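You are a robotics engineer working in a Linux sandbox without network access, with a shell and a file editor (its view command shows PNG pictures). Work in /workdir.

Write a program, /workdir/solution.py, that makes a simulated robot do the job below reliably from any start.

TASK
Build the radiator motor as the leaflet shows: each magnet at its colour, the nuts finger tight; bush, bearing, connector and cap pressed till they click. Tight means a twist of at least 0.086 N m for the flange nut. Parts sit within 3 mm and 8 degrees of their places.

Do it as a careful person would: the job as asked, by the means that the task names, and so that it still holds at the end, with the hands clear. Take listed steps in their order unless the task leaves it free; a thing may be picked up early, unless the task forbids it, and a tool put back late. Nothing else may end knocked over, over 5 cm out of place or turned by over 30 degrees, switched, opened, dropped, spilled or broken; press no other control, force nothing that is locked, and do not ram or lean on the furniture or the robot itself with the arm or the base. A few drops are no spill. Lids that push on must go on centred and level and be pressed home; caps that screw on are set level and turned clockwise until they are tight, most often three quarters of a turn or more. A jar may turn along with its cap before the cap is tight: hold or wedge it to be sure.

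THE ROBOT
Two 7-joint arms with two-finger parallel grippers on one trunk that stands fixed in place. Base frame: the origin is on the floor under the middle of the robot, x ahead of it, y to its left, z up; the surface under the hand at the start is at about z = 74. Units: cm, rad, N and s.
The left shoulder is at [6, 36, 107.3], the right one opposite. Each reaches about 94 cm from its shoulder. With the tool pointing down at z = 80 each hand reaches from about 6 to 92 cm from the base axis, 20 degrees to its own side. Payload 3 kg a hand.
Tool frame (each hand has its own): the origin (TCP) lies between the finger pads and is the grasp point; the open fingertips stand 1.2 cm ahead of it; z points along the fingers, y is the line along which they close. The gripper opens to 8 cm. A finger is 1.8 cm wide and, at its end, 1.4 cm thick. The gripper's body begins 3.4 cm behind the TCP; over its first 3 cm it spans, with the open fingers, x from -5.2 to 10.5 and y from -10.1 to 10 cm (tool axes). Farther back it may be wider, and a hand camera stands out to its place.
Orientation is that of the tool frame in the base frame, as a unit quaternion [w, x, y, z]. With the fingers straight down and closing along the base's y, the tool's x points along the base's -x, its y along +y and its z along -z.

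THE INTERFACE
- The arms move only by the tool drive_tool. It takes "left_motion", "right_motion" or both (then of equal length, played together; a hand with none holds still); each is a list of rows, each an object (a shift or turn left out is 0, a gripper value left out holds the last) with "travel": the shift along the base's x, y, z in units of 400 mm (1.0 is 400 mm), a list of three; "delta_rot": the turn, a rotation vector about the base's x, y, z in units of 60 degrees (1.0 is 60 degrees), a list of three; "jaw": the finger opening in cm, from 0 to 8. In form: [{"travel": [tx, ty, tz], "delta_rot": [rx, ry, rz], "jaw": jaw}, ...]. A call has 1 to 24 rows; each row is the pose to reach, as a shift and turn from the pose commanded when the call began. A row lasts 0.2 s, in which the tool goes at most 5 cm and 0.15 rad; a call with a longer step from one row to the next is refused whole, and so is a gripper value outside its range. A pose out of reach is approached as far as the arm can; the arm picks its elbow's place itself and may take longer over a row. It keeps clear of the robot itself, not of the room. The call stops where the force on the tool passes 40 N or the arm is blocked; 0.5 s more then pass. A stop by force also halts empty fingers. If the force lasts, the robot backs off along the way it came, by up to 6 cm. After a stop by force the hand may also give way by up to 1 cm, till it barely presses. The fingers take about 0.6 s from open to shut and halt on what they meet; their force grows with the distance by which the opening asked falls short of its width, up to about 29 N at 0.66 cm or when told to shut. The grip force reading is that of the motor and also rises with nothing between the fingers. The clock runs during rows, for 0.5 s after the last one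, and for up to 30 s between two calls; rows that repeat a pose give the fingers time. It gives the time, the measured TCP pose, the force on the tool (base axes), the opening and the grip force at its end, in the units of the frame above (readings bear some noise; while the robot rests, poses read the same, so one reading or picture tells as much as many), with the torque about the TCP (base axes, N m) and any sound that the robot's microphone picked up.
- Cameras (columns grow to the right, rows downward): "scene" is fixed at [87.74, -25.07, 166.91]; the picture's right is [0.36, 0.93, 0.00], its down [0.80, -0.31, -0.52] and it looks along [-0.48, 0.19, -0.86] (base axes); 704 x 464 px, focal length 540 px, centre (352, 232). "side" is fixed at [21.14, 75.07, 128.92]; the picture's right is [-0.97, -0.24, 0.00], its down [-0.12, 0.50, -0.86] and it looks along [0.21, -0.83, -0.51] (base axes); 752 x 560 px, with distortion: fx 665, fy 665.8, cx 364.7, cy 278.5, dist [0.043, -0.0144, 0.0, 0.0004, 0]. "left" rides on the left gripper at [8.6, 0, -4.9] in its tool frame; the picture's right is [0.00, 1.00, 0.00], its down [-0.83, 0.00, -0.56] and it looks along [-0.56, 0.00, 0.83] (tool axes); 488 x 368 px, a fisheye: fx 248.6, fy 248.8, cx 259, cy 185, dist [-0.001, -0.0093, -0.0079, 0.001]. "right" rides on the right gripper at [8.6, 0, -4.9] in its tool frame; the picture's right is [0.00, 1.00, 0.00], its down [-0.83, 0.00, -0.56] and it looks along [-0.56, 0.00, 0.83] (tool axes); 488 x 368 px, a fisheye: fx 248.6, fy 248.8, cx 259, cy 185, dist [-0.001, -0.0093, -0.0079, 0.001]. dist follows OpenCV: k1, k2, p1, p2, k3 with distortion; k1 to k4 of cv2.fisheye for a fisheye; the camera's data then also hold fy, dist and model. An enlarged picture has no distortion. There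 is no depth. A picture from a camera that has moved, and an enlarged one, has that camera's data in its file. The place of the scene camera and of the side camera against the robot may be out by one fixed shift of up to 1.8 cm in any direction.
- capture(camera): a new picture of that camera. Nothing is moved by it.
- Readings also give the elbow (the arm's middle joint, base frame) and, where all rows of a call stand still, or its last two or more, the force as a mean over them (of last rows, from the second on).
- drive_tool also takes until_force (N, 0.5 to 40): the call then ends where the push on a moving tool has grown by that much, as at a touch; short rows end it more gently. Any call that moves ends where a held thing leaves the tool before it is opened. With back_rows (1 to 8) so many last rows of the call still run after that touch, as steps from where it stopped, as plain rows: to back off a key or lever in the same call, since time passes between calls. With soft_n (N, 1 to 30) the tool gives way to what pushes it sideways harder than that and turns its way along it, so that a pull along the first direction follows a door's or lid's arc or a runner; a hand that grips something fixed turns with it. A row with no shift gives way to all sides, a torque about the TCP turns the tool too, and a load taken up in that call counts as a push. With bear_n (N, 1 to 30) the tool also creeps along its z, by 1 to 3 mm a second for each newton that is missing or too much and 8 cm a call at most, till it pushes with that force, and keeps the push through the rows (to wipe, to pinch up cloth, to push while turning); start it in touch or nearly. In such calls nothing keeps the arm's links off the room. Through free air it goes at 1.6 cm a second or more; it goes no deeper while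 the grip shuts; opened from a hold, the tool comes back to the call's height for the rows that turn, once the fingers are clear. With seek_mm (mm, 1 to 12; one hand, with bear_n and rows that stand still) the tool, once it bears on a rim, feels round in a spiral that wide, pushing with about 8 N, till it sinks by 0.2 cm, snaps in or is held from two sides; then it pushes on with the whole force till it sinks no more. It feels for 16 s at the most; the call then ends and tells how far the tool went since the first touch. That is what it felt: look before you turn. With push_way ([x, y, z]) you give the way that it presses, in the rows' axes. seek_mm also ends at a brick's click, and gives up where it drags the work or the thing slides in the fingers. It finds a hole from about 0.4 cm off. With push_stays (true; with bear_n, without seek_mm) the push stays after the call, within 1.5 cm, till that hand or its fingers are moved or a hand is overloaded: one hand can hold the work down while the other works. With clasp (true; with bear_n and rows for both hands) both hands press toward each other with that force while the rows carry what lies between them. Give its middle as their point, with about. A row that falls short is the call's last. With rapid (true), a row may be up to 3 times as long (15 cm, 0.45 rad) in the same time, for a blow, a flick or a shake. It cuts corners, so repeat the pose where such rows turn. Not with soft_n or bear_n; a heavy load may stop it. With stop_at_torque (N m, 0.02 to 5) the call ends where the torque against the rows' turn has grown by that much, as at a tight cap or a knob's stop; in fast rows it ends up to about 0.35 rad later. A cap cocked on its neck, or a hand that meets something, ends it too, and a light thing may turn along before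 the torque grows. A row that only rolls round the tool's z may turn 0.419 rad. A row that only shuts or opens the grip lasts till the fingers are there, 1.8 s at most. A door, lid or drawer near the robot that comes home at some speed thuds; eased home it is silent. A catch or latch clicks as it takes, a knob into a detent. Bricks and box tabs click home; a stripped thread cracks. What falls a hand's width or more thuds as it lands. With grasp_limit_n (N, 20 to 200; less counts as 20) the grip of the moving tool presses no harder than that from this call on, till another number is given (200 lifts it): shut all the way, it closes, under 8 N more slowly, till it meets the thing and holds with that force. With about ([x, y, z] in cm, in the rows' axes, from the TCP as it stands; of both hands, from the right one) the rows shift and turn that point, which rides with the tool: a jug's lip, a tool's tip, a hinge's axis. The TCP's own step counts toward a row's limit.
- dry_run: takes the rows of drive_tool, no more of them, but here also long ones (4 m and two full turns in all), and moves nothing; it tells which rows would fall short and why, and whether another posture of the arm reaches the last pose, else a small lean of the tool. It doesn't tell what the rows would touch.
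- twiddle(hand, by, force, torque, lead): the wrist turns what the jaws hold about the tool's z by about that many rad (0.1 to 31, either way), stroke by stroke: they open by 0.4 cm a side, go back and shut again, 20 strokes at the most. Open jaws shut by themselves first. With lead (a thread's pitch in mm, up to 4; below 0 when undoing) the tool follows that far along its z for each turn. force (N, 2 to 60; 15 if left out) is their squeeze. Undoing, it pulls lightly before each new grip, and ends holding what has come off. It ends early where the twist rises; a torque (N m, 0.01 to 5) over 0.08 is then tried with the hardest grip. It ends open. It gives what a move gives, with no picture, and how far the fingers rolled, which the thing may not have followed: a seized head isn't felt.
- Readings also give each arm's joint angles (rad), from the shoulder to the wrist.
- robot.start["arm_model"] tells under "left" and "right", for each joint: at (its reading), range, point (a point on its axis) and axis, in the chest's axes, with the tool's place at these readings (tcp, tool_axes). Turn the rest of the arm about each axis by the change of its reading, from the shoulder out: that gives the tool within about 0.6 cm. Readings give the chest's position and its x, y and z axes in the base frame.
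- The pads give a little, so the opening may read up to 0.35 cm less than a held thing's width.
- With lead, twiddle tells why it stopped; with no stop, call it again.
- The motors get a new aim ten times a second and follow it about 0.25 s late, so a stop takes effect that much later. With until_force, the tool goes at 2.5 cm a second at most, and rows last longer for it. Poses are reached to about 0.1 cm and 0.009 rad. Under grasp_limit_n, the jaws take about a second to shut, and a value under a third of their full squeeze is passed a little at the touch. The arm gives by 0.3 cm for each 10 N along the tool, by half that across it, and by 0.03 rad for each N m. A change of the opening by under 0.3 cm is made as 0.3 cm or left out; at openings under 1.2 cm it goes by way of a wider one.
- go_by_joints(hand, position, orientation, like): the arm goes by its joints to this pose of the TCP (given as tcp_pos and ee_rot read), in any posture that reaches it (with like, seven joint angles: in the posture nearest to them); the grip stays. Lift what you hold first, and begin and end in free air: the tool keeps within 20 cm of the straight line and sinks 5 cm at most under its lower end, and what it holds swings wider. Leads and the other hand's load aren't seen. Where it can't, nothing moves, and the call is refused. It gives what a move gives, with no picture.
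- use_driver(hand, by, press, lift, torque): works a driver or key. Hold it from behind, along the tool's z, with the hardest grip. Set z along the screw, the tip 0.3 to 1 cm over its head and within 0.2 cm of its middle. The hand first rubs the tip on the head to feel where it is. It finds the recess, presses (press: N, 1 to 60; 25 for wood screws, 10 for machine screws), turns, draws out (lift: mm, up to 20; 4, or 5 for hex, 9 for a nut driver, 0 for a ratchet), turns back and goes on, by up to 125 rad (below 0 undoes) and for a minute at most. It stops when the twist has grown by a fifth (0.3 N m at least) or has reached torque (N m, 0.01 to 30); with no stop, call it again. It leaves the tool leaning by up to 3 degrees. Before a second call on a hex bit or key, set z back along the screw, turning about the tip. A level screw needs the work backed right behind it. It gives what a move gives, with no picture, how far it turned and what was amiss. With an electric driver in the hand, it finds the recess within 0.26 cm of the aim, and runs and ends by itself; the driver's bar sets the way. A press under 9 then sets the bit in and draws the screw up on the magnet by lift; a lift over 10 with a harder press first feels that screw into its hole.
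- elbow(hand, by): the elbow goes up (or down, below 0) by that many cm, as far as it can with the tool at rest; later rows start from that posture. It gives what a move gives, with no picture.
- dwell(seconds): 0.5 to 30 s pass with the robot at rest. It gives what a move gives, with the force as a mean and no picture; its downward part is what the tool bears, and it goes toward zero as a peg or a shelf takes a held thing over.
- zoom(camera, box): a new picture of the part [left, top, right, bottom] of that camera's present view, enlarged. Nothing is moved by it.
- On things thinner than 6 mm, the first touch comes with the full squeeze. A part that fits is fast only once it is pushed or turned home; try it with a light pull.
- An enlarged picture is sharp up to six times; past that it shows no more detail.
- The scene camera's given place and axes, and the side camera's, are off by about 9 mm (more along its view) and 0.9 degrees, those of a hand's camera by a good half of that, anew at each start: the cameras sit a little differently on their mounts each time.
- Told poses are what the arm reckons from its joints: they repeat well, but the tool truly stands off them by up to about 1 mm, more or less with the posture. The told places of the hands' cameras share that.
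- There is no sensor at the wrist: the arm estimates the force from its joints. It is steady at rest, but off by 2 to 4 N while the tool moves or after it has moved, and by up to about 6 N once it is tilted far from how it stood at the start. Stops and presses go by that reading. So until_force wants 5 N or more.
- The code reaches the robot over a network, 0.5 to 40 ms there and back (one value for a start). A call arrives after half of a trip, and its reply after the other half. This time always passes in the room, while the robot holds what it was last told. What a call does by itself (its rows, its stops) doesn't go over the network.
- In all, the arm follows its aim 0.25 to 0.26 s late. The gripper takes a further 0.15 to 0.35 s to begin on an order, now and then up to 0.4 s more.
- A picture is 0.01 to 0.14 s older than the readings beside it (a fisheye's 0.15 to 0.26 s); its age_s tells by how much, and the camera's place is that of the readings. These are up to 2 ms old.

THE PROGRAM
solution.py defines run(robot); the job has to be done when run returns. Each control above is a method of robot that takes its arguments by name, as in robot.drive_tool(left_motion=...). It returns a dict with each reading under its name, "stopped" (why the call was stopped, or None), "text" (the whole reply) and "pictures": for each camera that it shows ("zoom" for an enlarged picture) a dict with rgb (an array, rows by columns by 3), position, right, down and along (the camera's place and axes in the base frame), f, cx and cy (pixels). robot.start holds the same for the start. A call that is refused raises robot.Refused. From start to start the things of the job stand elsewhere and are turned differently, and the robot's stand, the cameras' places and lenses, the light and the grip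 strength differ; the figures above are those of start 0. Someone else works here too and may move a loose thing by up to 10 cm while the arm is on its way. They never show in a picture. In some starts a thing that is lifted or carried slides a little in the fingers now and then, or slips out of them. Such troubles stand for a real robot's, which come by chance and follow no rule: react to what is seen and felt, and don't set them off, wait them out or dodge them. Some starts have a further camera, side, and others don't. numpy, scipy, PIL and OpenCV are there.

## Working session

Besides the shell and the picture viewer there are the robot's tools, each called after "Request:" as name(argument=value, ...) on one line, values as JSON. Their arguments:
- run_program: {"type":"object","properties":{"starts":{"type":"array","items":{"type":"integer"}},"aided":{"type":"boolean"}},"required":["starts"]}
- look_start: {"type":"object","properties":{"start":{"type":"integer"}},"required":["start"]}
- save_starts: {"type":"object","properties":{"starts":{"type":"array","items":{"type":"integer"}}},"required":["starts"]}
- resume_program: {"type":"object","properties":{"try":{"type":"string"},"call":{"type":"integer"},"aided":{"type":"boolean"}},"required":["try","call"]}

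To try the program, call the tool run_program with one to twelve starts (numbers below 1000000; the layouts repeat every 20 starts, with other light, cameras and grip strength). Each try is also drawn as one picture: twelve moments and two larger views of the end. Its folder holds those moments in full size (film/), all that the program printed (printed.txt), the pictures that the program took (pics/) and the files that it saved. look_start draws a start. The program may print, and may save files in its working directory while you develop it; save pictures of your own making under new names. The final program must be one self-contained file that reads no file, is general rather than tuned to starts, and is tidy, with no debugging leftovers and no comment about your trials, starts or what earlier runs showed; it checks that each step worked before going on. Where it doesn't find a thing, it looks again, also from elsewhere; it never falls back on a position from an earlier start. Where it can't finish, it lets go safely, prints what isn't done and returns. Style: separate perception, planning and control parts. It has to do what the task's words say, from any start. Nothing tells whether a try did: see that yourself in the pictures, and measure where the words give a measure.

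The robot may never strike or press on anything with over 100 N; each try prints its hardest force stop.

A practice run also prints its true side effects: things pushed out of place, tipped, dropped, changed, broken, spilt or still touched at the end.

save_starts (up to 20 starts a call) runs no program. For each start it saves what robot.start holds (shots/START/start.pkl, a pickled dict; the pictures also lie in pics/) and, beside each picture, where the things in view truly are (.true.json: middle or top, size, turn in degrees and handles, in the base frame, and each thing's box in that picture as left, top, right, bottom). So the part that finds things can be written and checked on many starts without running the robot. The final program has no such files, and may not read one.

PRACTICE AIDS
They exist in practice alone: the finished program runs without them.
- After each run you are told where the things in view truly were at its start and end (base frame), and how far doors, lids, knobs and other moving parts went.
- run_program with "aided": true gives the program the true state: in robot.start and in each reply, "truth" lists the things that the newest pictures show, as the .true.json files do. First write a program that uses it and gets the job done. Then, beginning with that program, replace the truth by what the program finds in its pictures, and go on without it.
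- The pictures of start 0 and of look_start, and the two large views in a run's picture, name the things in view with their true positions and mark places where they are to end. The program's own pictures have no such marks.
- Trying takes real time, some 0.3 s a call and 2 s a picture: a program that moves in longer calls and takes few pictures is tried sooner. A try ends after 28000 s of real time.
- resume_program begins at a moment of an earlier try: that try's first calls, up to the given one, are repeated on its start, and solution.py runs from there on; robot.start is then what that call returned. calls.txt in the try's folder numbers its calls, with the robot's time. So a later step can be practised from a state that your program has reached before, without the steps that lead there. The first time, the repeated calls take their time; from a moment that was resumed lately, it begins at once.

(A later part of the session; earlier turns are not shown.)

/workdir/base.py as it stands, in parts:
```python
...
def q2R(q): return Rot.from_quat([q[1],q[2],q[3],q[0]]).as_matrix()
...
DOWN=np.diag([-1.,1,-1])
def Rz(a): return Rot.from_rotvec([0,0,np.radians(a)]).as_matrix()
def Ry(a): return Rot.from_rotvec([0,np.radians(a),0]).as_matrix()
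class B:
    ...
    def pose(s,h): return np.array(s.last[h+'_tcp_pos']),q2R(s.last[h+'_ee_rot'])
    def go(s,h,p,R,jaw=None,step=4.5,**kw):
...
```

View /workdir/runs/002_start0/film.png

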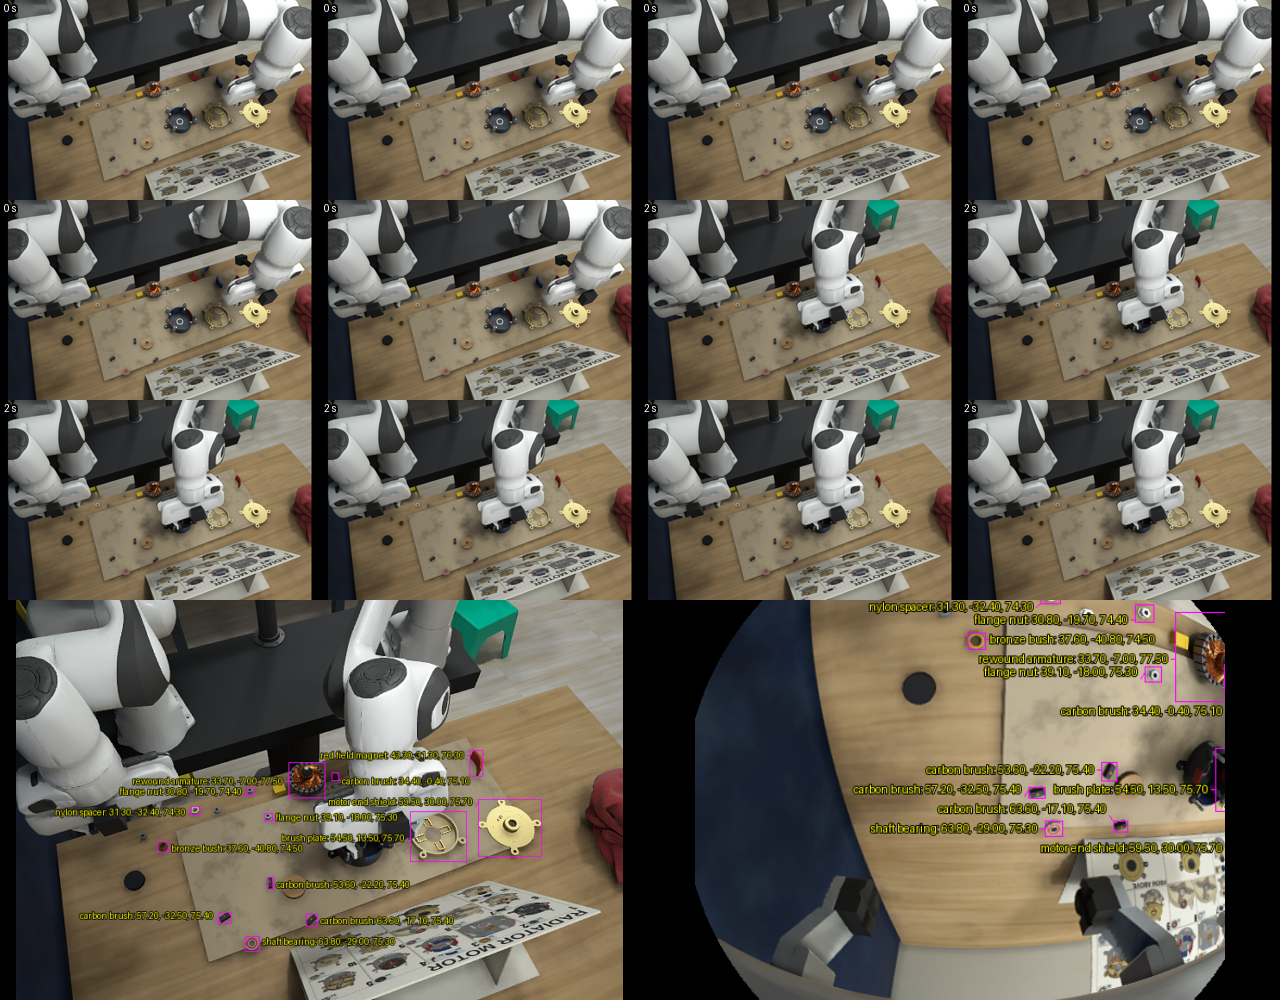

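```bash
cd /workdir; python3 -c "
import cv2,numpy as np
a=cv2.imread('runs/002_start0/pics/002_left.png');b=cv2.imread('runs/002_start0/pics/003_zoom.png')
o=np.zeros((488,976,3),np.uint8);o[:368,:488]=a;o[:,488:]=b[::-1,::-1]
cv2.imwrite('pics/v.png',o)"
```

```text
(no output)
```

View /workdir/pics/v.png

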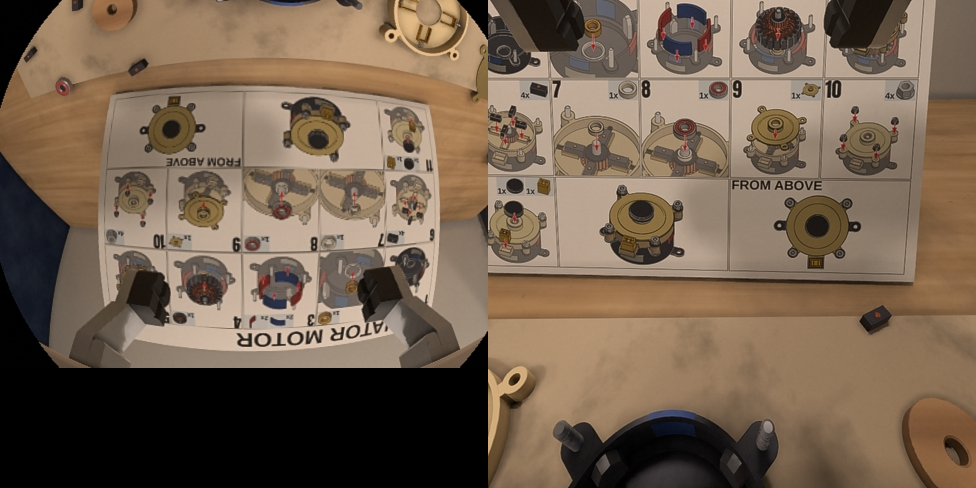

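```bash
cd /workdir; cat > e1.py <<'E'
def run(robot):
    b=B(robot)
    r=b.go('left',[62,-4,98],Ry(-20)@DOWN)
    for c in [(140,198),(205,198),(280,198),(352,198),(410,198)]:
        robot.zoom(camera='left',box=[c[0]-42,c[1]-38,c[0]+42,c[1]+50])
    for c in [(175,130),(310,130),(405,135)]:
        robot.zoom(camera='left',box=[c[0]-45,c[1]-45,c[0]+45,c[1]+45])
    r=b.go('left',[64,-4,106],Ry(-30)@DOWN)
    r=robot.capture(camera='left')
    for c in [(150,190),(210,190),(275,190),(335,190),(390,190)]:
        robot.zoom(camera='left',box=[c[0]-45,c[1]-45,c[0]+45,c[1]+45])
E
cat base.py e1.py > solution.py
```

```text
(no output)
```

Request:
run_program(starts=[0])

```text
start 0: the program ran to its end; ended at 3 s after 16 calls; force stops 0; side effects: none; picture: runs/003_start0/film.png
truly, at the start (base frame, cm): red field magnet middle [43.3, 31.3, 76.3], turned 77.0 degrees; blue field magnet middle [40.6, 22.5, 76.3], turned -90.0 degrees; red field magnet middle [32.8, 13.8, 74.7], turned 10.0 degrees; blue field magnet middle [31.9, 20.0, 75.4], turned -147.0 degrees; rewound armature middle [33.7, -7.0, 77.5], turned -2.0 degrees; brush plate middle [54.5, 13.5, 75.7], turned -90.0 degrees; carbon brush middle [57.2, -32.5, 75.4], turned -75.0 degrees; carbon brush middle [34.4, -0.4, 75.1], turned 177.0 degrees; carbon brush middle [63.6, -17.1, 75.4], turned -68.0 degrees; carbon brush middle [53.6, -22.2, 75.4], turned 164.0 degrees; nylon spacer middle [31.3, -32.4, 74.3], turned -118.0 degrees; motor end shield middle [59.5, 30.0, 75.7], turned -64.0 degrees; bronze bush middle [37.6, -40.8, 74.5], turned 112.0 degrees; shaft bearing middle [63.8, -29.0, 75.3], turned 56.0 degrees; flange nut middle [39.1, -18.0, 75.3],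 turned -90.0 degrees; flange nut middle [30.8, -19.7, 74.4], turned 4.0 degrees
truly, at the end (base frame, cm): red field magnet middle [43.3, 31.3, 76.3], turned 77.0 degrees; blue field magnet middle [40.6, 22.5, 76.3], turned -90.0 degrees; red field magnet middle [32.8, 13.8, 74.7], turned 10.0 degrees; blue field magnet middle [31.9, 20.0, 75.4], turned -147.0 degrees; rewound armature middle [33.7, -7.0, 77.5], turned -2.0 degrees; brush plate middle [54.5, 13.5, 75.7], turned -90.0 degrees; carbon brush middle [57.2, -32.5, 75.4], turned -75.0 degrees; carbon brush middle [34.4, -0.4, 75.1], turned 177.0 degrees; carbon brush middle [63.6, -17.1, 75.4], turned -68.0 degrees; carbon brush middle [53.6, -22.2, 75.4], turned 164.0 degrees; nylon spacer middle [31.3, -32.4, 74.3], turned -118.0 degrees; motor end shield middle [59.5, 30.0, 75.7], turned -64.0 degrees; bronze bush middle [37.6, -40.8, 74.5], turned 112.0 degrees; shaft bearing middle [63.8, -29.0, 75.3], turned 56.0 degrees; flange nut middle [39.1, -18.0, 75.3], turned -90.0 degrees; flange nut middle [30.8, -19.7, 74.4], turned 4.0 degrees
```

```bash
cd /workdir; cat > mont.py <<'E'
import sys,cv2,numpy as np
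def mont(files,cols,out='pics/v.png',size=None,flip=False):
    ims=[cv2.imread(f) if isinstance(f,str) else f for f in files]
    if flip: ims=[i[::-1,::-1] for i in ims]
    if size: ims=[cv2.resize(i,(size,int(i.shape[0]*size/i.shape[1])),interpolation=cv2.INTER_AREA) for i in ims]
    h=max(i.shape[0] for i in ims);w=max(i.shape[1] for i in ims)
    rows=-(-len(ims)//cols);o=np.zeros((h*rows,w*cols,3),np.uint8)
    for k,i in enumerate(ims): o[k//cols*h:k//cols*h+i.shape[0],k%cols*w:k%cols*w+i.shape[1]]=i
    cv2.imwrite(out,o)
if __name__=='__main__':
    a=sys.argv[1:]; flip='-f' in a; a=[x for x in a if x!='-f']
    mont(a[3:],int(a[1]),a[0],int(a[2]) or None,flip)
E
d=$(ls -d runs/*|tail -1); ls $d/pics/*zoom.png; python3 mont.py -f pics/v.png 3 0 $(ls $d/pics/*zoom.png | head -8);  python3 mont.py -f pics/v2.png 3 0 $(ls $d/pics/*zoom.png | tail -5) $d/pics/011_left.png
```

```text
runs/003_start0/pics/002_zoom.png
runs/003_start0/pics/003_zoom.png
runs/003_start0/pics/004_zoom.png
runs/003_start0/pics/005_zoom.png
runs/003_start0/pics/006_zoom.png
runs/003_start0/pics/007_zoom.png
runs/003_start0/pics/008_zoom.png
runs/003_start0/pics/009_zoom.png
runs/003_start0/pics/012_zoom.png
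runs/003_start0/pics/013_zoom.png
runs/003_start0/pics/014_zoom.png
runs/003_start0/pics/015_zoom.png
runs/003_start0/pics/016_zoom.png
```

View /workdir/pics/v.png

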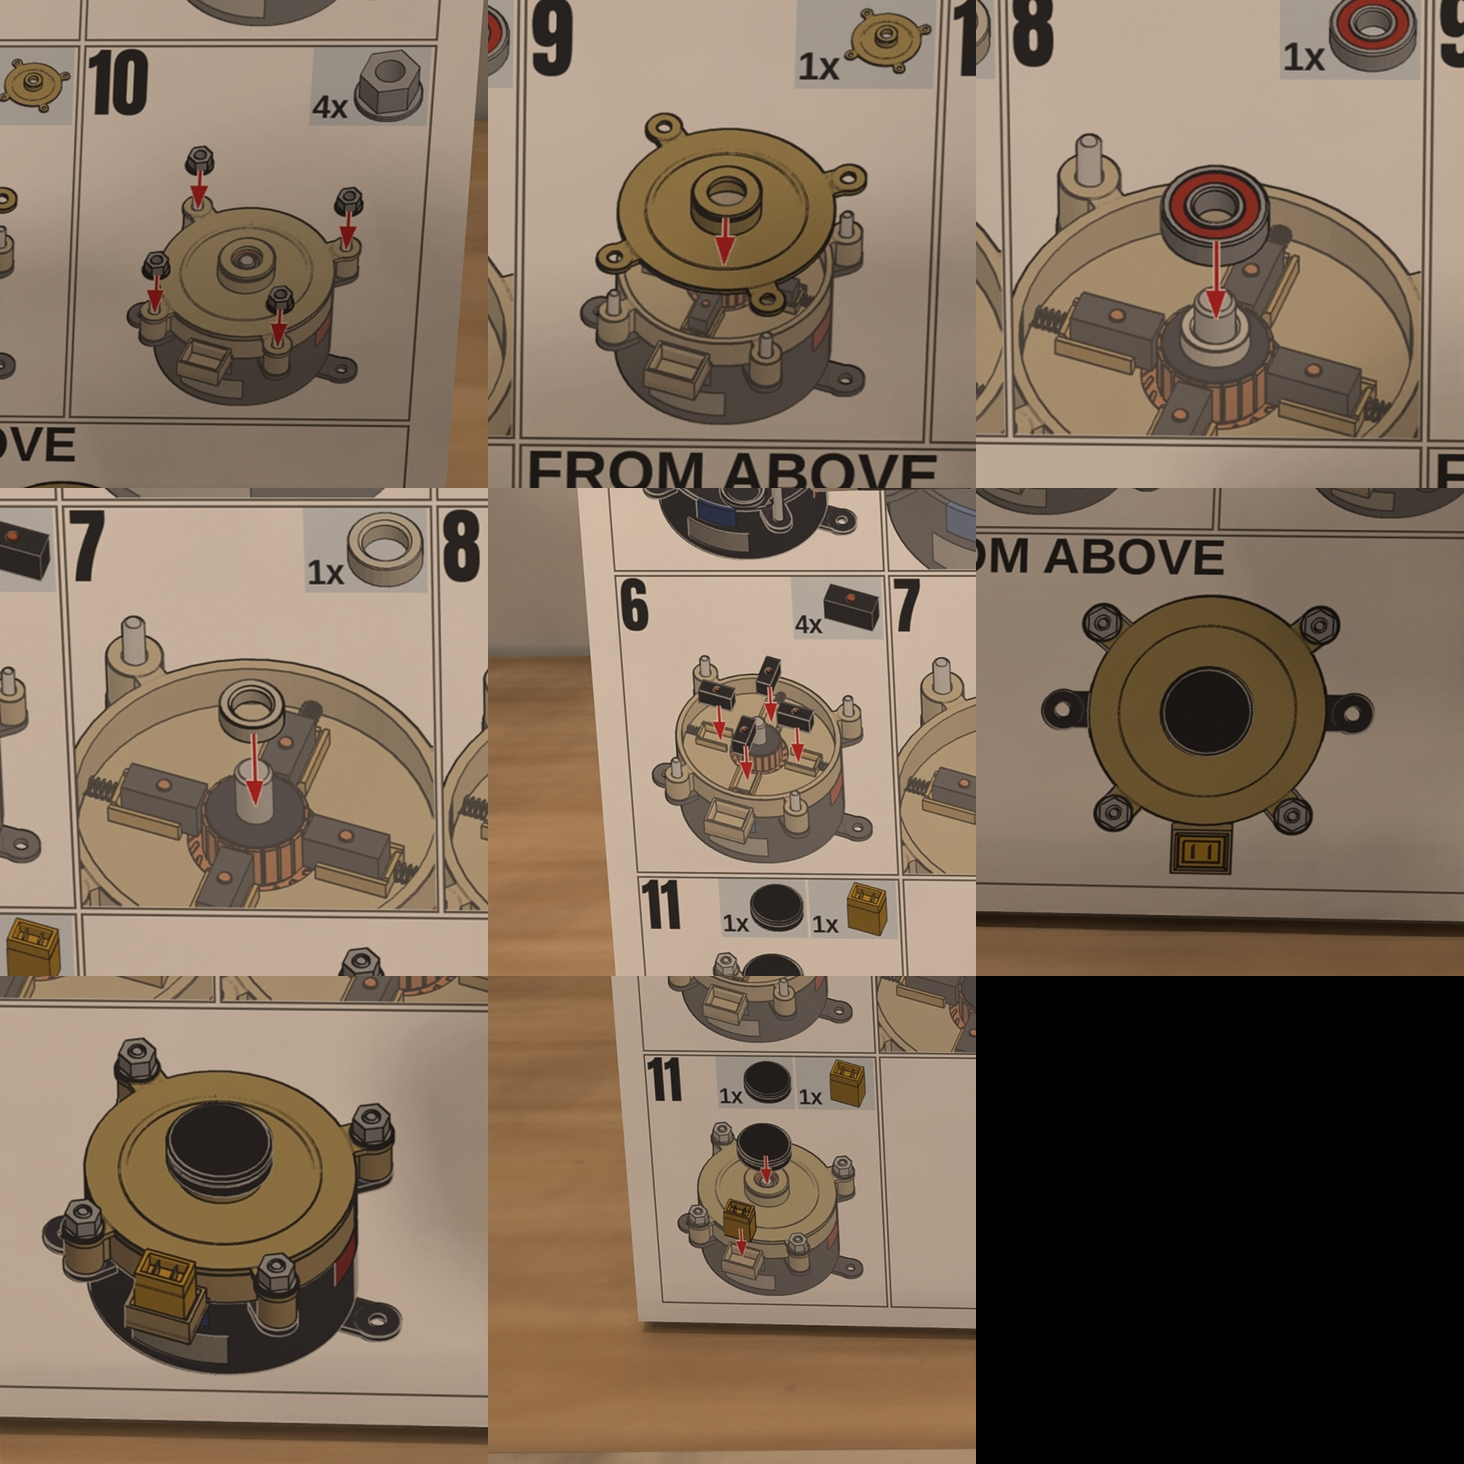

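View /workdir/pics/v2.png

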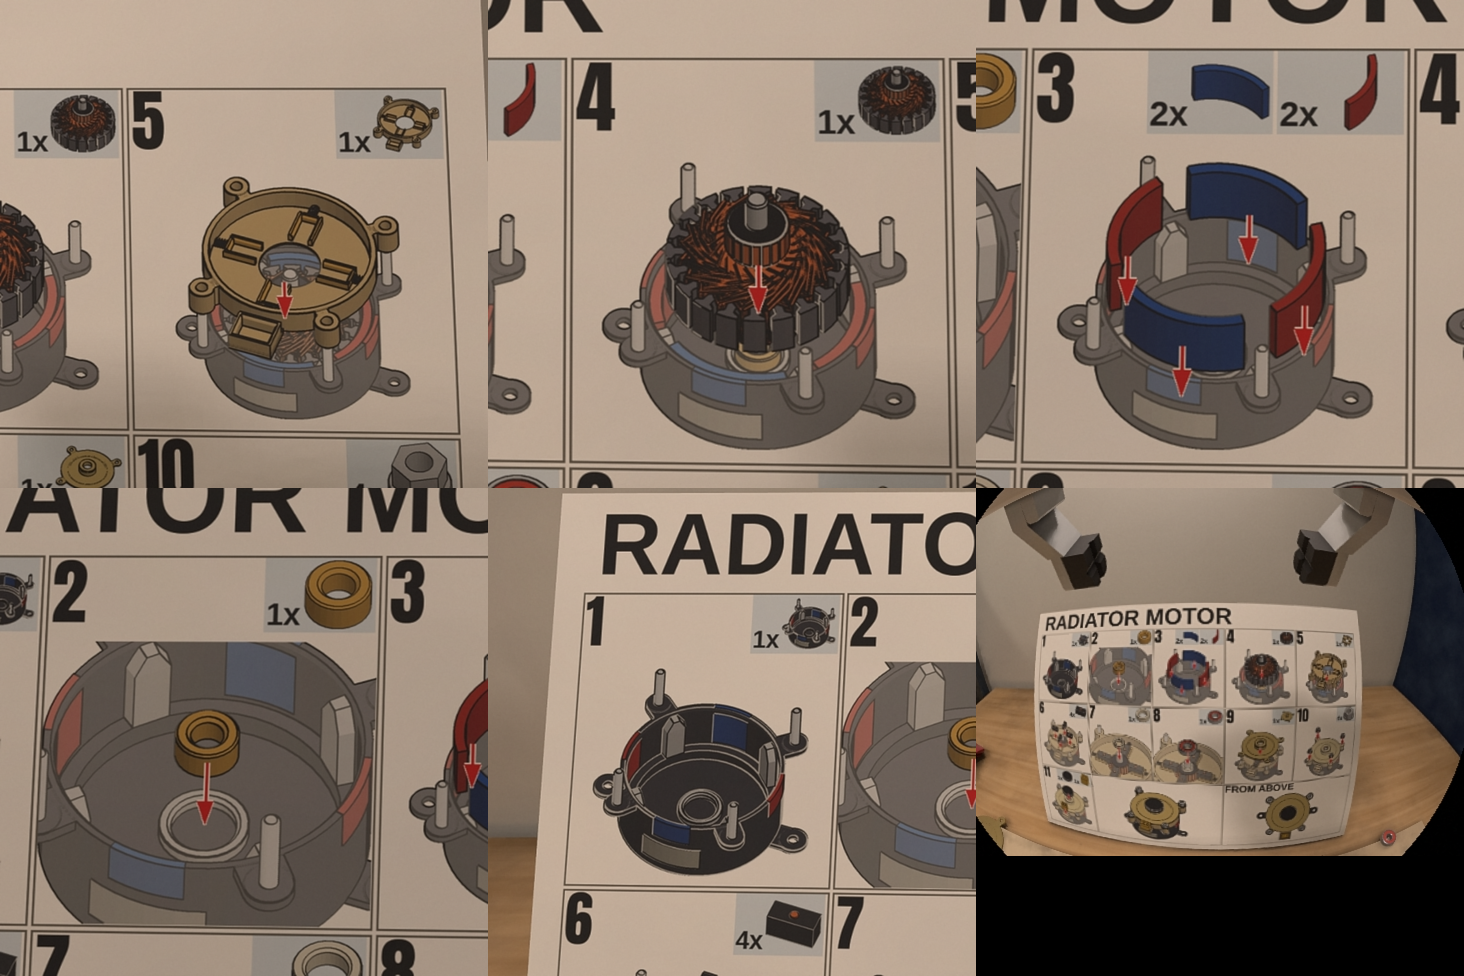

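```bash
cd /workdir; cat > truth.py <<'E'
import json,glob
def truth(s):
    T={}
    for f in glob.glob(f'/workdir/shots/{s%20}/pics/*.true.json'):
        for t in json.load(open(f))['things']:
            T[(t['name'],tuple(t['centre']))]=t
    return [t for k,t in sorted(T.items())]
E
python3 - <<'E'
from truth import *
import collections,numpy as np
N=collections.defaultdict(list)
for s in range(20):
    T=truth(s)
    for t in T: N[t['name']].append(t['centre'])
    print(s,len(T),[(t['name'].split()[-1],t['centre'],t['tilt'],t['foot_top_z']) for t in T if t['tilt']>1])
for n,c in N.items(): c=np.array(c);print(n,len(c),c.min(0),c.max(0))
for s in range(20):
    print(s,[(t['centre'],t['yaw']) for t in truth(s) if 'armat' in t['name'] or 'plate' in t['name'] or 'shield' in t['name']])
E
```

```text
0 16 [('brush', [34.4, -0.4, 75.1], 38, [74.0, 76.2]), ('magnet', [32.8, 13.8, 74.7], 90, [73.6, 75.7])]
1 16 [('brush', [52.9, -38.2, 75.1], 35, [74.0, 76.2]), ('shield', [59.1, 28.4, 75.7], 9, [73.9, 77.5])]
2 16 [('magnet', [32.4, 11.7, 74.6], 90, [73.6, 75.7])]
3 16 []
4 16 [('magnet', [28.5, 25.3, 75.0], 77, [73.6, 76.3])]
5 16 [('shield', [39.2, 36.3, 75.4], 5, [73.9, 77.0])]
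6 16 [('brush', [64.7, -32.1, 75.1], 45, [74.0, 76.3])]
7 16 [('magnet', [30.8, 45.1, 76.0], 13, [74.0, 78.1])]
8 16 [('shield', [44.9, 42.1, 75.3], 6, [74.0, 76.7])]
9 16 []
10 16 []
11 16 [('magnet', [28.3, 19.6, 75.1], 90, [73.9, 76.2]), ('bush', [31.8, -33.1, 75.0], 46, [73.9, 76.1]), ('magnet', [28.5, 9.8, 76.0], 13, [74.0, 78.1])]
12 16 []
13 16 [('armature', [60.9, -14.8, 78.3], 22, [73.0, 83.6])]
14 16 []
15 16 [('brush', [34.4, -26.7, 75.1], 35, [74.0, 76.1]), ('magnet', [33.5, 17.6, 75.0], 78, [73.6, 76.4])]
16 16 [('brush', [31.5, -44.9, 74.5], 180, [74.0, 75.1]), ('magnet', [30.7, 5.3, 75.1], 88, [73.9, 76.3]), ('armature', [56.1, -25.5, 78.3], 22, [73.0, 83.6])]
17 16 [('magnet', [40.8, 32.3, 75.6], 90, [74.9, 76.2])]
18 16 [('bearing', [53.2, -38.2, 74.9], 30, [73.8, 76.1])]
19 16 [('brush', [64.6, -33.4, 75.2], 42, [74.0, 76.3]), ('shield', [56.0, 30.0, 75.5], 8, [73.9, 77.1]), ('magnet', [38.9, 31.0, 74.6], 90, [73.6, 75.7])]
blue field magnet 40 [26.5  6.7 74.6] [40.6 32.5 76.3]
bronze bush 20 [ 30.6 -55.5  74.5] [79.2 -7.7 75.4]
brush plate 20 [45.7  5.2 75.7] [58.8 23.5 75.7]
carbon brush 80 [ 26.  -50.7  74.5] [74.5  7.1 75.4]
flange nut 40 [ 26.4 -31.4  74.4] [51.4 -8.  75.3]
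motor end shield 20 [39.2 19.8 75.3] [63.  42.1 75.7]
nylon spacer 20 [ 26.3 -51.1  74.3] [78.8  2.8 75.2]
red field magnet 40 [26.6  1.5 74.6] [51.7 48.7 76.3]
rewound armature 20 [ 33.6 -50.6  77.5] [65.9  1.1 78.4]
shaft bearing 20 [ 26.9 -44.6  74.4] [68.4 -0.5 75.3]
0 [([54.5, 13.5, 75.7], -90.0), ([59.5, 30.0, 75.7], -64.0), ([33.7, -7.0, 77.5], -2.0)]
1 [([45.7, 13.1, 75.7], -105.0), ([59.1, 28.4, 75.7], -75.0), ([65.9, -33.1, 77.5], 79.0)]
2 [([54.5, 13.5, 75.7], -90.0), ([63.0, 27.6, 75.7], 152.0), ([33.6, 0.6, 77.5], -64.0)]
3 [([52.4, 17.3, 75.7], 94.0), ([58.1, 33.8, 75.7], 77.0), ([51.1, -13.0, 78.4], -90.0)]
4 [([47.8, 18.3, 75.7], -7.0), ([53.3, 36.0, 75.7], -19.0), ([51.8, -39.8, 77.5], -11.0)]
5 [([54.5, 13.5, 75.7], -90.0), ([39.2, 36.3, 75.4], -132.0), ([40.3, 1.1, 78.4], 112.0)]
6 [([58.8, 5.2, 75.7], 90.0), ([58.7, 19.8, 75.7], -14.0), ([37.0, -13.6, 78.4], -65.0)]
7 [([49.5, 23.5, 75.7], -90.0), ([53.6, 39.0, 75.7], -63.0), ([51.1, -8.0, 78.4], -90.0)]
8 [([49.1, 20.8, 75.7], -126.0), ([44.9, 42.1, 75.3], -90.0), ([53.5, -19.3, 78.4], 38.0)]
9 [([54.5, 13.5, 75.7], -90.0), ([57.1, 29.0, 75.7], -179.0), ([62.7, -43.7, 77.5], -105.0)]
10 [([49.5, 23.5, 75.7], -90.0), ([50.3, 40.4, 75.7], 170.0), ([39.5, -37.3, 77.5], -176.0)]
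11 [([49.5, 18.5, 75.7], -90.0), ([50.4, 32.3, 75.7], -90.0), ([54.6, -20.3, 78.4], -107.0)]
12 [([54.5, 13.5, 75.7], -90.0), ([54.2, 31.0, 75.7], -54.0), ([60.8, -15.5, 78.4], 94.0)]
13 [([56.4, 12.1, 75.7], 93.0), ([62.7, 28.2, 75.7], 160.0), ([60.9, -14.8, 78.3], -27.0)]
14 [([54.5, 18.5, 75.7], -90.0), ([60.9, 33.5, 75.7], -63.0), ([48.9, -12.4, 78.4], 68.0)]
15 [([54.5, 23.5, 75.7], -90.0), ([52.4, 41.3, 75.7], -58.0), ([56.1, -8.0, 78.4], -90.0)]
16 [([49.5, 8.5, 75.7], -90.0), ([55.0, 26.5, 75.7], 92.0), ([56.1, -25.5, 78.3], 14.0)]
17 [([54.5, 13.5, 75.7], -90.0), ([57.2, 33.3, 75.7], -143.0), ([60.0, -24.2, 78.4], 27.0)]
18 [([49.5, 13.5, 75.7], -90.0), ([55.4, 27.9, 75.7], -69.0), ([62.7, -31.5, 77.5], -4.0)]
19 [([54.5, 8.5, 75.7], -90.0), ([56.0, 30.0, 75.5], 7.0), ([44.7, -50.6, 77.5], 174.0)]
```

```bash
cd /workdir; for i in 002 004 007 009; do cat runs/003_start0/pics/${i}_zoom.json; echo; done; cat runs/002_start0/pics/002_left.json; echo
python3 - <<'E'
import pickle,numpy as np
from base import *
for s in range(8):
    d=pickle.load(open(f'shots/{s}/start.pkl','rb'))
    for h in ('left','right'):
        p=d['pictures'][h];R=q2R(d[h+'_ee_rot'])
        print(s,h,p['rgb'].shape,p['f'],p['fy'],p['cx'],p['cy'],p['dist'],(R.T@(p['position']-d[h+'_tcp_pos'])).round(2),(R.T@p['along']).round(4),(R.T@p['right']).round(4))
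E
```

```text
{"position": [52.2, -4.11, 99.57], "right": [0.0041, 1.0, 0.0002], "down": [0.5832, -0.0026, 0.8123], "along": [0.8123, -0.0032, -0.5832], "f": 1060.4, "cx": 827.8, "cy": 144.8, "age_s": 0.223}
{"position": [52.18, -4.12, 99.59], "right": [0.0036, 1.0, 0.0007], "down": [0.5827, -0.0026, 0.8127], "along": [0.8127, -0.0025, -0.5827], "f": 1326.6, "cx": 125.5, "cy": 136.4, "age_s": 0.226}
{"position": [52.19, -4.09, 99.59], "right": [0.0034, 1.0, 0.001], "down": [0.5827, -0.0027, 0.8127], "along": [0.8127, -0.0022, -0.5827], "f": 1076.5, "cx": 658.1, "cy": 520.4, "age_s": 0.206}
{"position": [52.2, -4.09, 99.58], "right": [0.0035, 1.0, 0.0011], "down": [0.5829, -0.0029, 0.8126], "along": [0.8126, -0.0022, -0.5829], "f": 784.4, "cx": -337.9, "cy": 457.2, "age_s": 0.199}
{"position": [52.2, -4.11, 99.57], "right": [0.0041, 1.0, 0.0002], "down": [0.5832, -0.0026, 0.8123], "along": [0.8123, -0.0032, -0.5832], "f": 248.6, "cx": 259.0, "cy": 185.0, "fy": 248.8, "dist": [-0.001, -0.0093, -0.0079, 0.001], "model": "fisheye", "age_s": 0.223}
0 left (368, 488, 3) 248.6 248.8 259.0 185.0 [-0.001  -0.0093 -0.0079  0.001 ] [ 8.63 -0.03 -4.87] [-5.615e-01 -4.000e-04  8.275e-01] [-1.5e-03  1.0e+00 -6.0e-04]
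0 right (368, 488, 3) 248.6 248.8 259.0 185.0 [-0.001  -0.0093 -0.0079  0.001 ] [ 8.56  0.09 -5.  ] [-5.628e-01  5.000e-04  8.266e-01] [-8.0e-04  1.0e+00 -1.2e-03]
1 left (368, 488, 3) 248.6 248.8 259.0 185.0 [-0.001  -0.0093 -0.0079  0.001 ] [ 8.57  0.02 -4.84] [-0.5619 -0.0013  0.8273] [-1.6e-03  1.0e+00  5.0e-04]
1 right (368, 488, 3) 248.6 248.8 259.0 185.0 [-0.001  -0.0093 -0.0079  0.001 ] [ 8.58 -0.13 -4.97] [-0.562  -0.0017  0.8271] [-0.0015  1.      0.001 ]
2 left (368, 488, 3) 248.6 248.8 259.0 185.0 [-0.001  -0.0093 -0.0079  0.001 ] [ 8.56  0.01 -4.87] [-5.623e-01 -6.000e-04  8.269e-01] [-1.e-04  1.e+00  7.e-04]
2 right (368, 488, 3) 248.6 248.8 259.0 185.0 [-0.001  -0.0093 -0.0079  0.001 ] [ 8.65 -0.08 -4.99] [-5.615e-01 -8.000e-04  8.275e-01] [-6.e-04  1.e+00  5.e-04]
3 left (368, 488, 3) 248.6 248.8 259.0 185.0 [-0.001  -0.0093 -0.0079  0.001 ] [ 8.63 -0.03 -4.85] [-5.632e-01  6.000e-04  8.263e-01] [ 5.e-04  1.e+00 -4.e-04]
3 right (368, 488, 3) 248.6 248.8 259.0 185.0 [-0.001  -0.0093 -0.0079  0.001 ] [ 8.55  0.07 -4.96] [-5.639e-01 -1.000e-04  8.259e-01] [-4.e-04  1.e+00 -2.e-04]
4 left (368, 488, 3) 248.6 248.8 259.0 185.0 [-0.001  -0.0093 -0.0079  0.001 ] [ 8.6  -0.03 -4.85] [-0.5631  0.0013  0.8265] [-4.0e-04  1.0e+00 -1.8e-03]
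4 right (368, 488, 3) 248.6 248.8 259.0 185.0 [-0.001  -0.0093 -0.0079  0.001 ] [ 8.74  0.03 -4.99] [-5.633e-01  8.000e-04  8.262e-01] [-7.0e-04  1.0e+00 -1.4e-03]
5 left (368, 488, 3) 248.6 248.8 259.0 185.0 [-0.001  -0.0093 -0.0079  0.001 ] [ 8.59 -0.01 -4.84] [-5.630e-01  5.000e-04  8.265e-01] [ 5.e-04  1.e+00 -2.e-04]
5 right (368, 488, 3) 248.6 248.8 259.0 185.0 [-0.001  -0.0093 -0.0079  0.001 ] [ 8.35  0.06 -4.51] [-5.632e-01  6.000e-04  8.262e-01] [ 6.e-04  1.e+00 -4.e-04]
6 left (368, 488, 3) 248.6 248.8 259.0 185.0 [-0.001  -0.0093 -0.0079  0.001 ] [ 8.62  0.   -4.86] [-5.614e-01 -5.000e-04  8.275e-01] [-9.e-04  1.e+00 -1.e-04]
6 right (368, 488, 3) 248.6 248.8 259.0 185.0 [-0.001  -0.0093 -0.0079  0.001 ] [ 8.57  0.13 -5.  ] [-0.5619 -0.0009  0.8272] [-0.0016  1.      0.    ]
7 left (368, 488, 3) 248.6 248.8 259.0 185.0 [-0.001  -0.0093 -0.0079  0.001 ] [ 8.58  0.03 -4.86] [-0.5628 -0.0013  0.8266] [-9.e-04  1.e+00  9.e-04]
7 right (368, 488, 3) 248.6 248.8 259.0 185.0 [-0.001  -0.0093 -0.0079  0.001 ] [ 8.63 -0.08 -4.95] [-0.563  -0.0013  0.8264] [-9.e-04  1.e+00  9.e-04]
```

```bash
cd /workdir; cat >> base.py <<'E'
    def settle(s,h,p,R,jaw=None,n=3):
        s.go(h,p,R,jaw)
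        for _ in range(n):
            p0,R0=s.pose(h); e=np.linalg.norm(p0-p); a=Rot.from_matrix(R@R0.T).magnitude()
            if s.verbose: print('  err',(p0-p).round(2),round(a,4))
            if e<0.03 and a<0.004: break
            s.go(h,p,R)
    verbose=False
    def look(s,h,pt,half,tag=''):
        p,R=s.pose(h); c=p+R@np.array([8.6,0,-4.9])
        A=R@np.array([[0,1,0],[-.8265,0,-.563],[-.563,0,.8265]]).T
        v=A.T@(np.array(pt)-c); d=np.linalg.norm(v); th=np.arccos(v[2]/d); ph=np.arctan2(v[1],v[0])
        u=259+248.6*th*np.cos(ph); w=185+248.8*th*np.sin(ph); r=248.6*half/d
        box=[max(0,u-r),max(0,w-r),min(488,u+r),min(368,w+r)]
        o=s.r.zoom(camera=h,box=[float(x) for x in box]); pic=o['pictures']['zoom']
        pic=dict(pic,hand=h,tcp=p,R=R,tag=tag,box=box,q=s.last[h+'_joint angles'],opening=s.last[h+'_opening'])
        s.__dict__.setdefault('pics',[]).append(pic)
        return pic
    def dump(s): pickle.dump(s.pics,open('views.pkl','wb'))
def aim(pt,dist,yaw=0,tilt=34):
    R=Rz(yaw)@Ry(tilt)@DOWN
    c=np.array(pt)-dist*(R@np.array([-.563,0,.8265]))
    return c-R@np.array([8.6,0,-4.9]),R
E
cat > e1.py <<'E'
def run(robot):
    b=B(robot); b.verbose=True
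    H=np.array([51.5,0,77.])
    b.go('left',[50,30,105],DOWN)
    for h in ('right','left'):
        for yaw,tilt,dist in [(0,34,25),(0,0,25),(50,10,25),(-50,10,25),(90,0,22),(-90,0,22),(0,-10,25),(0,34,35)]:
            p,R=aim(H,dist,yaw,tilt)
            b.settle(h,p,R)
            print(h,yaw,tilt,b.last[h+'_joint angles'],b.last[h+'_force'],b.last.get(h+" joints allow a turn about the tool's z of"))
            pic=b.look(h,H,9,'cal')
            print(' cam',(pic['R'].T@(pic['position']-pic['tcp'])).round(2),(pic['R'].T@pic['along']).round(4))
        p,R=b.pose(h)
        for jaw in (8,3,0):
            b.go(h,p,R,jaw); b.last=robot.dwell(seconds=1.5); p,R=b.pose(h)
            print(b.last[h+'_opening'])
            b.look(h,p,3 if jaw<5 else 6,'fing')
        b.go(h,[45,35 if h=='left' else -35,105],DOWN,8)
    b.dump()
E
cat base.py e1.py > solution.py
```

```text
(no output)
```

Request:
run_program(starts=[0])

```text
start 0: the program ran to its end; ended at 106 s after 98 calls; force stops 0; side effects: none; picture: runs/004_start0/film.png
truly, at the start (base frame, cm): red field magnet middle [43.3, 31.3, 76.3], turned 77.0 degrees; blue field magnet middle [40.6, 22.5, 76.3], turned -90.0 degrees; red field magnet middle [32.8, 13.8, 74.7], turned 10.0 degrees; blue field magnet middle [31.9, 20.0, 75.4], turned -147.0 degrees; rewound armature middle [33.7, -7.0, 77.5], turned -2.0 degrees; brush plate middle [54.5, 13.5, 75.7], turned -90.0 degrees; carbon brush middle [57.2, -32.5, 75.4], turned -75.0 degrees; carbon brush middle [34.4, -0.4, 75.1], turned 177.0 degrees; carbon brush middle [63.6, -17.1, 75.4], turned -68.0 degrees; carbon brush middle [53.6, -22.2, 75.4], turned 164.0 degrees; nylon spacer middle [31.3, -32.4, 74.3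], turned -118.0 degrees; motor end shield middle [59.5, 30.0, 75.7], turned -64.0 degrees; bronze bush middle [37.6, -40.8, 74.5], turned 112.0 degrees; shaft bearing middle [63.8, -29.0, 75.3], turned 56.0 degrees; flange nut middle [39.1, -18.0, 75.3], turned -90.0 degrees; flange nut middle [30.8, -19.7, 74.4], turned 4.0 degrees
truly, at the end (base frame, cm): red field magnet middle [43.3, 31.3, 76.3], turned 77.0 degrees; blue field magnet middle [40.6, 22.5, 76.3], turned -90.0 degrees; red field magnet middle [32.8, 13.8, 74.7], turned 10.0 degrees; blue field magnet middle [31.9, 20.0, 75.4], turned -147.0 degrees; rewound armature middle [33.7, -7.0, 77.5], turned -2.0 degrees; brush plate middle [54.5, 13.5, 75.7], turned -90.0 degrees; carbon brush middle [57.2, -32.5, 75.4], turned -75.0 degrees; carbon brush middle [34.4, -0.4, 75.1], turned 177.0 degrees; carbon brush middle [63.6, -17.1, 75.4], turned -68.0 degrees; carbon brush middle [53.6, -22.2, 75.4], turned 164.0 degrees; nylon spacer middle [31.3, -32.4, 74.3], turned -118.0 degrees; motor end shield middle [59.5, 30.0, 75.7], turned -64.0 degrees; bronze bush middle [37.6, -40.8, 74.5], turned 112.0 degrees; shaft bearing middle [63.8, -29.0, 75.3], turned 56.0 degrees; flange nut middle [39.1, -18.0, 75.3], turned -90.0 degrees; flange nut middle [30.8, -19.7, 74.4], turned 4.0 degrees
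83]
 cam [ 8.7   0.03 -4.98] [-0.5611 -0.0014  0.8278]
  err [ 0.01  0.02 -0.07] 0.0099
  err [ 0.11 -0.01  0.06] 0.0061
  err [-0.07 -0.07  0.01] 0.005
right 0 -10 [1.21, 0.129, -0.422, 2.414, -0.162, 0.489, 0.934] [-1.2, -2.2, 1.0] [1.222, -4.538]
 cam [ 8.59  0.11 -4.98] [-5.626e-01 -2.000e-04  8.267e-01]
  err [-0.04 -0.03  0.  ] 0.0073
  err [0.   0.06 0.01] 0.0047
  err [ 0.06 -0.08  0.02] 0.0061
right 0 34 [0.791, 0.627, -0.38, 1.285, 0.457, 1.824, 0.4] [0.3, 0.7, 0.2] [1.745, -4.189]
 cam [ 8.63  0.11 -4.96] [-5.618e-01  6.000e-04  8.273e-01]
8.0
2.99
0.0
  err [-0.14 -0.01  0.01] 0.0042
  err [ 0.04 -0.03 -0.08] 0.0014
  err [0.07 0.05 0.08] 0.0014
left 0 34 [0.396, 0.684, 0.18, 1.421, 0.192, 1.557, 0.511] [-0.5, 0.6, 0.5] [4.712, -1.745]
 cam [ 8.6  -0.01 -4.86] [-0.5619  0.001   0.8272]
  err [-0.06  0.05 -0.  ] 0.0102
  err [ 0.05 -0.02  0.02] 0.0069
  err [-0.07 -0.    0.02] 0.0085
left 0 0 [0.562, 0.176, 0.171, 2.248, -0.04, 0.719, 0.759] [-1.9, 0.1, 1.1] [4.538, -1.396]
 cam [ 8.61 -0.05 -4.85] [-5.622e-01  7.000e-04  8.271e-01]
  err [ 0.01  0.05 -0.01] 0.006
  err [-0.03  0.   -0.02] 0.0075
  err [-0.03 -0.01 -0.01] 0.0094
left 50 10 [0.569, 0.276, 0.113, 2.086, 0.197, 0.796, 1.414] [-0.5, 0.2, -0.2] [5.76, -0.698]
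 cam [ 8.62 -0.01 -4.84] [-5.634e-01 -2.000e-04  8.261e-01]
  err [-0.05  0.02  0.01] 0.0042
  err [ 0.04 -0.02  0.03] 0.0071
  err [-0.04  0.03 -0.03] 0.007
left -50 10 [0.421, 0.283, 0.258, 2.047, -0.12, 0.991, -0.126] [0.1, 2.0, 1.4] [4.014, -2.269]
 cam [ 8.59 -0.05 -4.83] [-5.626e-01  7.000e-04  8.267e-01]
  err [ 0.06 -0.03 -0.  ] 0.004
  err [-0.02  0.06 -0.06] 0.0032
  err [-0.03 -0.04  0.06] 0.0047
left 90 0 [1.246, 0.45, -0.555, 1.998, 0.33, 0.787, 2.063] [-0.8, 0.3, 0.5] [6.283, -0.349]
 cam [ 8.59  0.02 -4.83] [-5.634e-01 -5.000e-04  8.261e-01]
  err [ 0.01 -0.01  0.03] 0.0014
left -90 0 [0.716, 0.269, -0.099, 2.19, 0.044, 0.684, -0.984] [-0.7, -0.7, -0.5] [2.793, -3.665]
 cam [ 8.59 -0.03 -4.82] [-5.623e-01 -5.000e-04  8.269e-01]
  err [ 0.01 -0.02 -0.02] 0.0067
  err [ 0.02 -0.    0.03] 0.0059
  err [ 0.02  0.05 -0.02] 0.005
left 0 -10 [1.031, 0.12, -0.25, 2.412, -0.192, 0.496, 0.944] [0.0, 0.8, 0.1] [4.538, -1.222]
 cam [ 8.61 -0.02 -4.83] [-0.5631 -0.0009  0.8264]
  err [0.05 0.02 0.02] 0.0074
  err [-0.04 -0.01 -0.02] 0.0068
  err [-0.02 -0.02 -0.04] 0.0043
left 0 34 [0.716, 0.6, -0.269, 1.302, 0.403, 1.794, 0.436] [-2.1, -0.1, 0.4] [4.363, -1.745]
 cam [ 8.58 -0.02 -4.87] [-0.5627  0.0013  0.8266]
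8.0
2.98
0.0
```

```bash
cd /workdir; d=$(ls -d runs/*|tail -1); ls $d; head -60 $d/printed.txt; python3 mont.py pics/v.png 4 400 $(ls $d/pics/*zoom.png | head -11)
```

```text
calls.txt
film
film.png
pics
printed.txt
solution.py
views.pkl
  err [-0.01 -0.05  0.07] 0.0067
  err [-0.01  0.04 -0.01] 0.0073
  err [0.   0.02 0.  ] 0.0095
right 0 34 [0.267, 0.703, 0.356, 1.429, 0.089, 1.543, 0.576] [-0.2, -0.2, 1.0] [1.571, -4.712]
 cam [ 8.66  0.11 -4.97] [-5.627e-01  2.000e-04  8.267e-01]
  err [-0.06 -0.02  0.04] 0.0069
  err [ 0.12  0.03 -0.01] 0.0075
  err [-0.06  0.03  0.01] 0.0049
right 0 0 [0.372, 0.185, 0.361, 2.251, -0.098, 0.717, 0.806] [0.0, 1.2, 1.6] [1.222, -5.061]
 cam [ 8.57  0.1  -4.99] [-5.617e-01  3.000e-04  8.273e-01]
  err [-0.   -0.07 -0.02] 0.0135
  err [-0.    0.05  0.04] 0.0054
  err [-0.01  0.04  0.02] 0.0035
right 50 10 [0.272, 0.298, 0.415, 2.046, -0.178, 1.002, -0.084] [-1.1, -0.5, 1.3] [2.269, -4.014]
 cam [ 8.54  0.07 -5.01] [-0.5637 -0.0011  0.826 ]
  err [ 0.04 -0.   -0.01] 0.0069
  err [ 0.02 -0.    0.08] 0.0065
  err [-0.06  0.05 -0.02] 0.0065
right -50 10 [0.428, 0.284, 0.258, 2.084, 0.145, 0.799, 1.45] [-1.0, 0.3, 1.2] [0.698, -5.76]
 cam [ 8.66  0.07 -4.96] [-0.5617 -0.002   0.8273]
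  err [-0.02 -0.11 -0.04] 0.0053
  err [-0.01  0.04  0.05] 0.0053
  err [0.   0.06 0.04] 0.0076
right 90 0 [0.091, 0.311, 0.527, 2.187, -0.241, 0.7, -0.784] [-1.2, 1.1, 1.8] [2.967, -3.316]
 cam [ 8.48  0.02 -4.98] [-5.623e-01 -8.000e-04  8.270e-01]
  err [ 0.    0.01 -0.02] 0.004
  err [ 0.01 -0.02 -0.04] 0.002
  err [-0.03  0.01  0.04] 0.0082
right -90 0 [1.25, 0.449, -0.559, 1.998, 0.332, 0.785, 2.07] [-1.4, 0.4, -0.5] [0.349, -6.283]
 cam [ 8.7   0.03 -4.98] [-0.5611 -0.0014  0.8278]
  err [ 0.01  0.02 -0.07] 0.0099
  err [ 0.11 -0.01  0.06] 0.0061
  err [-0.07 -0.07  0.01] 0.005
right 0 -10 [1.21, 0.129, -0.422, 2.414, -0.162, 0.489, 0.934] [-1.2, -2.2, 1.0] [1.222, -4.538]
 cam [ 8.59  0.11 -4.98] [-5.626e-01 -2.000e-04  8.267e-01]
  err [-0.04 -0.03  0.  ] 0.0073
  err [0.   0.06 0.01] 0.0047
  err [ 0.06 -0.08  0.02] 0.0061
right 0 34 [0.791, 0.627, -0.38, 1.285, 0.457, 1.824, 0.4] [0.3, 0.7, 0.2] [1.745, -4.189]
 cam [ 8.63  0.11 -4.96] [-5.618e-01  6.000e-04  8.273e-01]
8.0
2.99
0.0
  err [-0.14 -0.01  0.01] 0.0042
  err [ 0.04 -0.03 -0.08] 0.0014
  err [0.07 0.05 0.08] 0.0014
left 0 34 [0.396, 0.684, 0.18, 1.421, 0.192, 1.557, 0.511] [-0.5, 0.6, 0.5] [4.712, -1.745]
 cam [ 8.6  -0.01 -4.86] [-0.5619  0.001   0.8272]
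  err [-0.06  0.05 -0.  ] 0.0102
  err [ 0.05 -0.02  0.02] 0.0069
  err [-0.07 -0.    0.02] 0.0085
left 0 0 [0.562, 0.176, 0.171, 2.248, -0.04, 0.719, 0.759] [-1.9, 0.1, 1.1] [4.538, -1.396]
 cam [ 8.61 -0.05 -4.85] [-5.622e-01  7.000e-04  8.271e-01]
  err [ 0.01  0.05 -0.01] 0.006
  err [-0.03  0.   -0.02] 0.0075
  err [-0.03 -0.01 -0.01] 0.0094
left 50 10 [0.569, 0.276, 0.113, 2.086, 0.197, 0.796, 1.414] [-0.5, 0.2, -0.2] [5.76, -0.698]
 cam [ 8.62 -0.01 -4.84] [-5.634e-01 -2.000e-04  8.261e-01]
  err [-0.05  0.02  0.01] 0.0042
  err [ 0.04 -0.02  0.03] 0.0071
```

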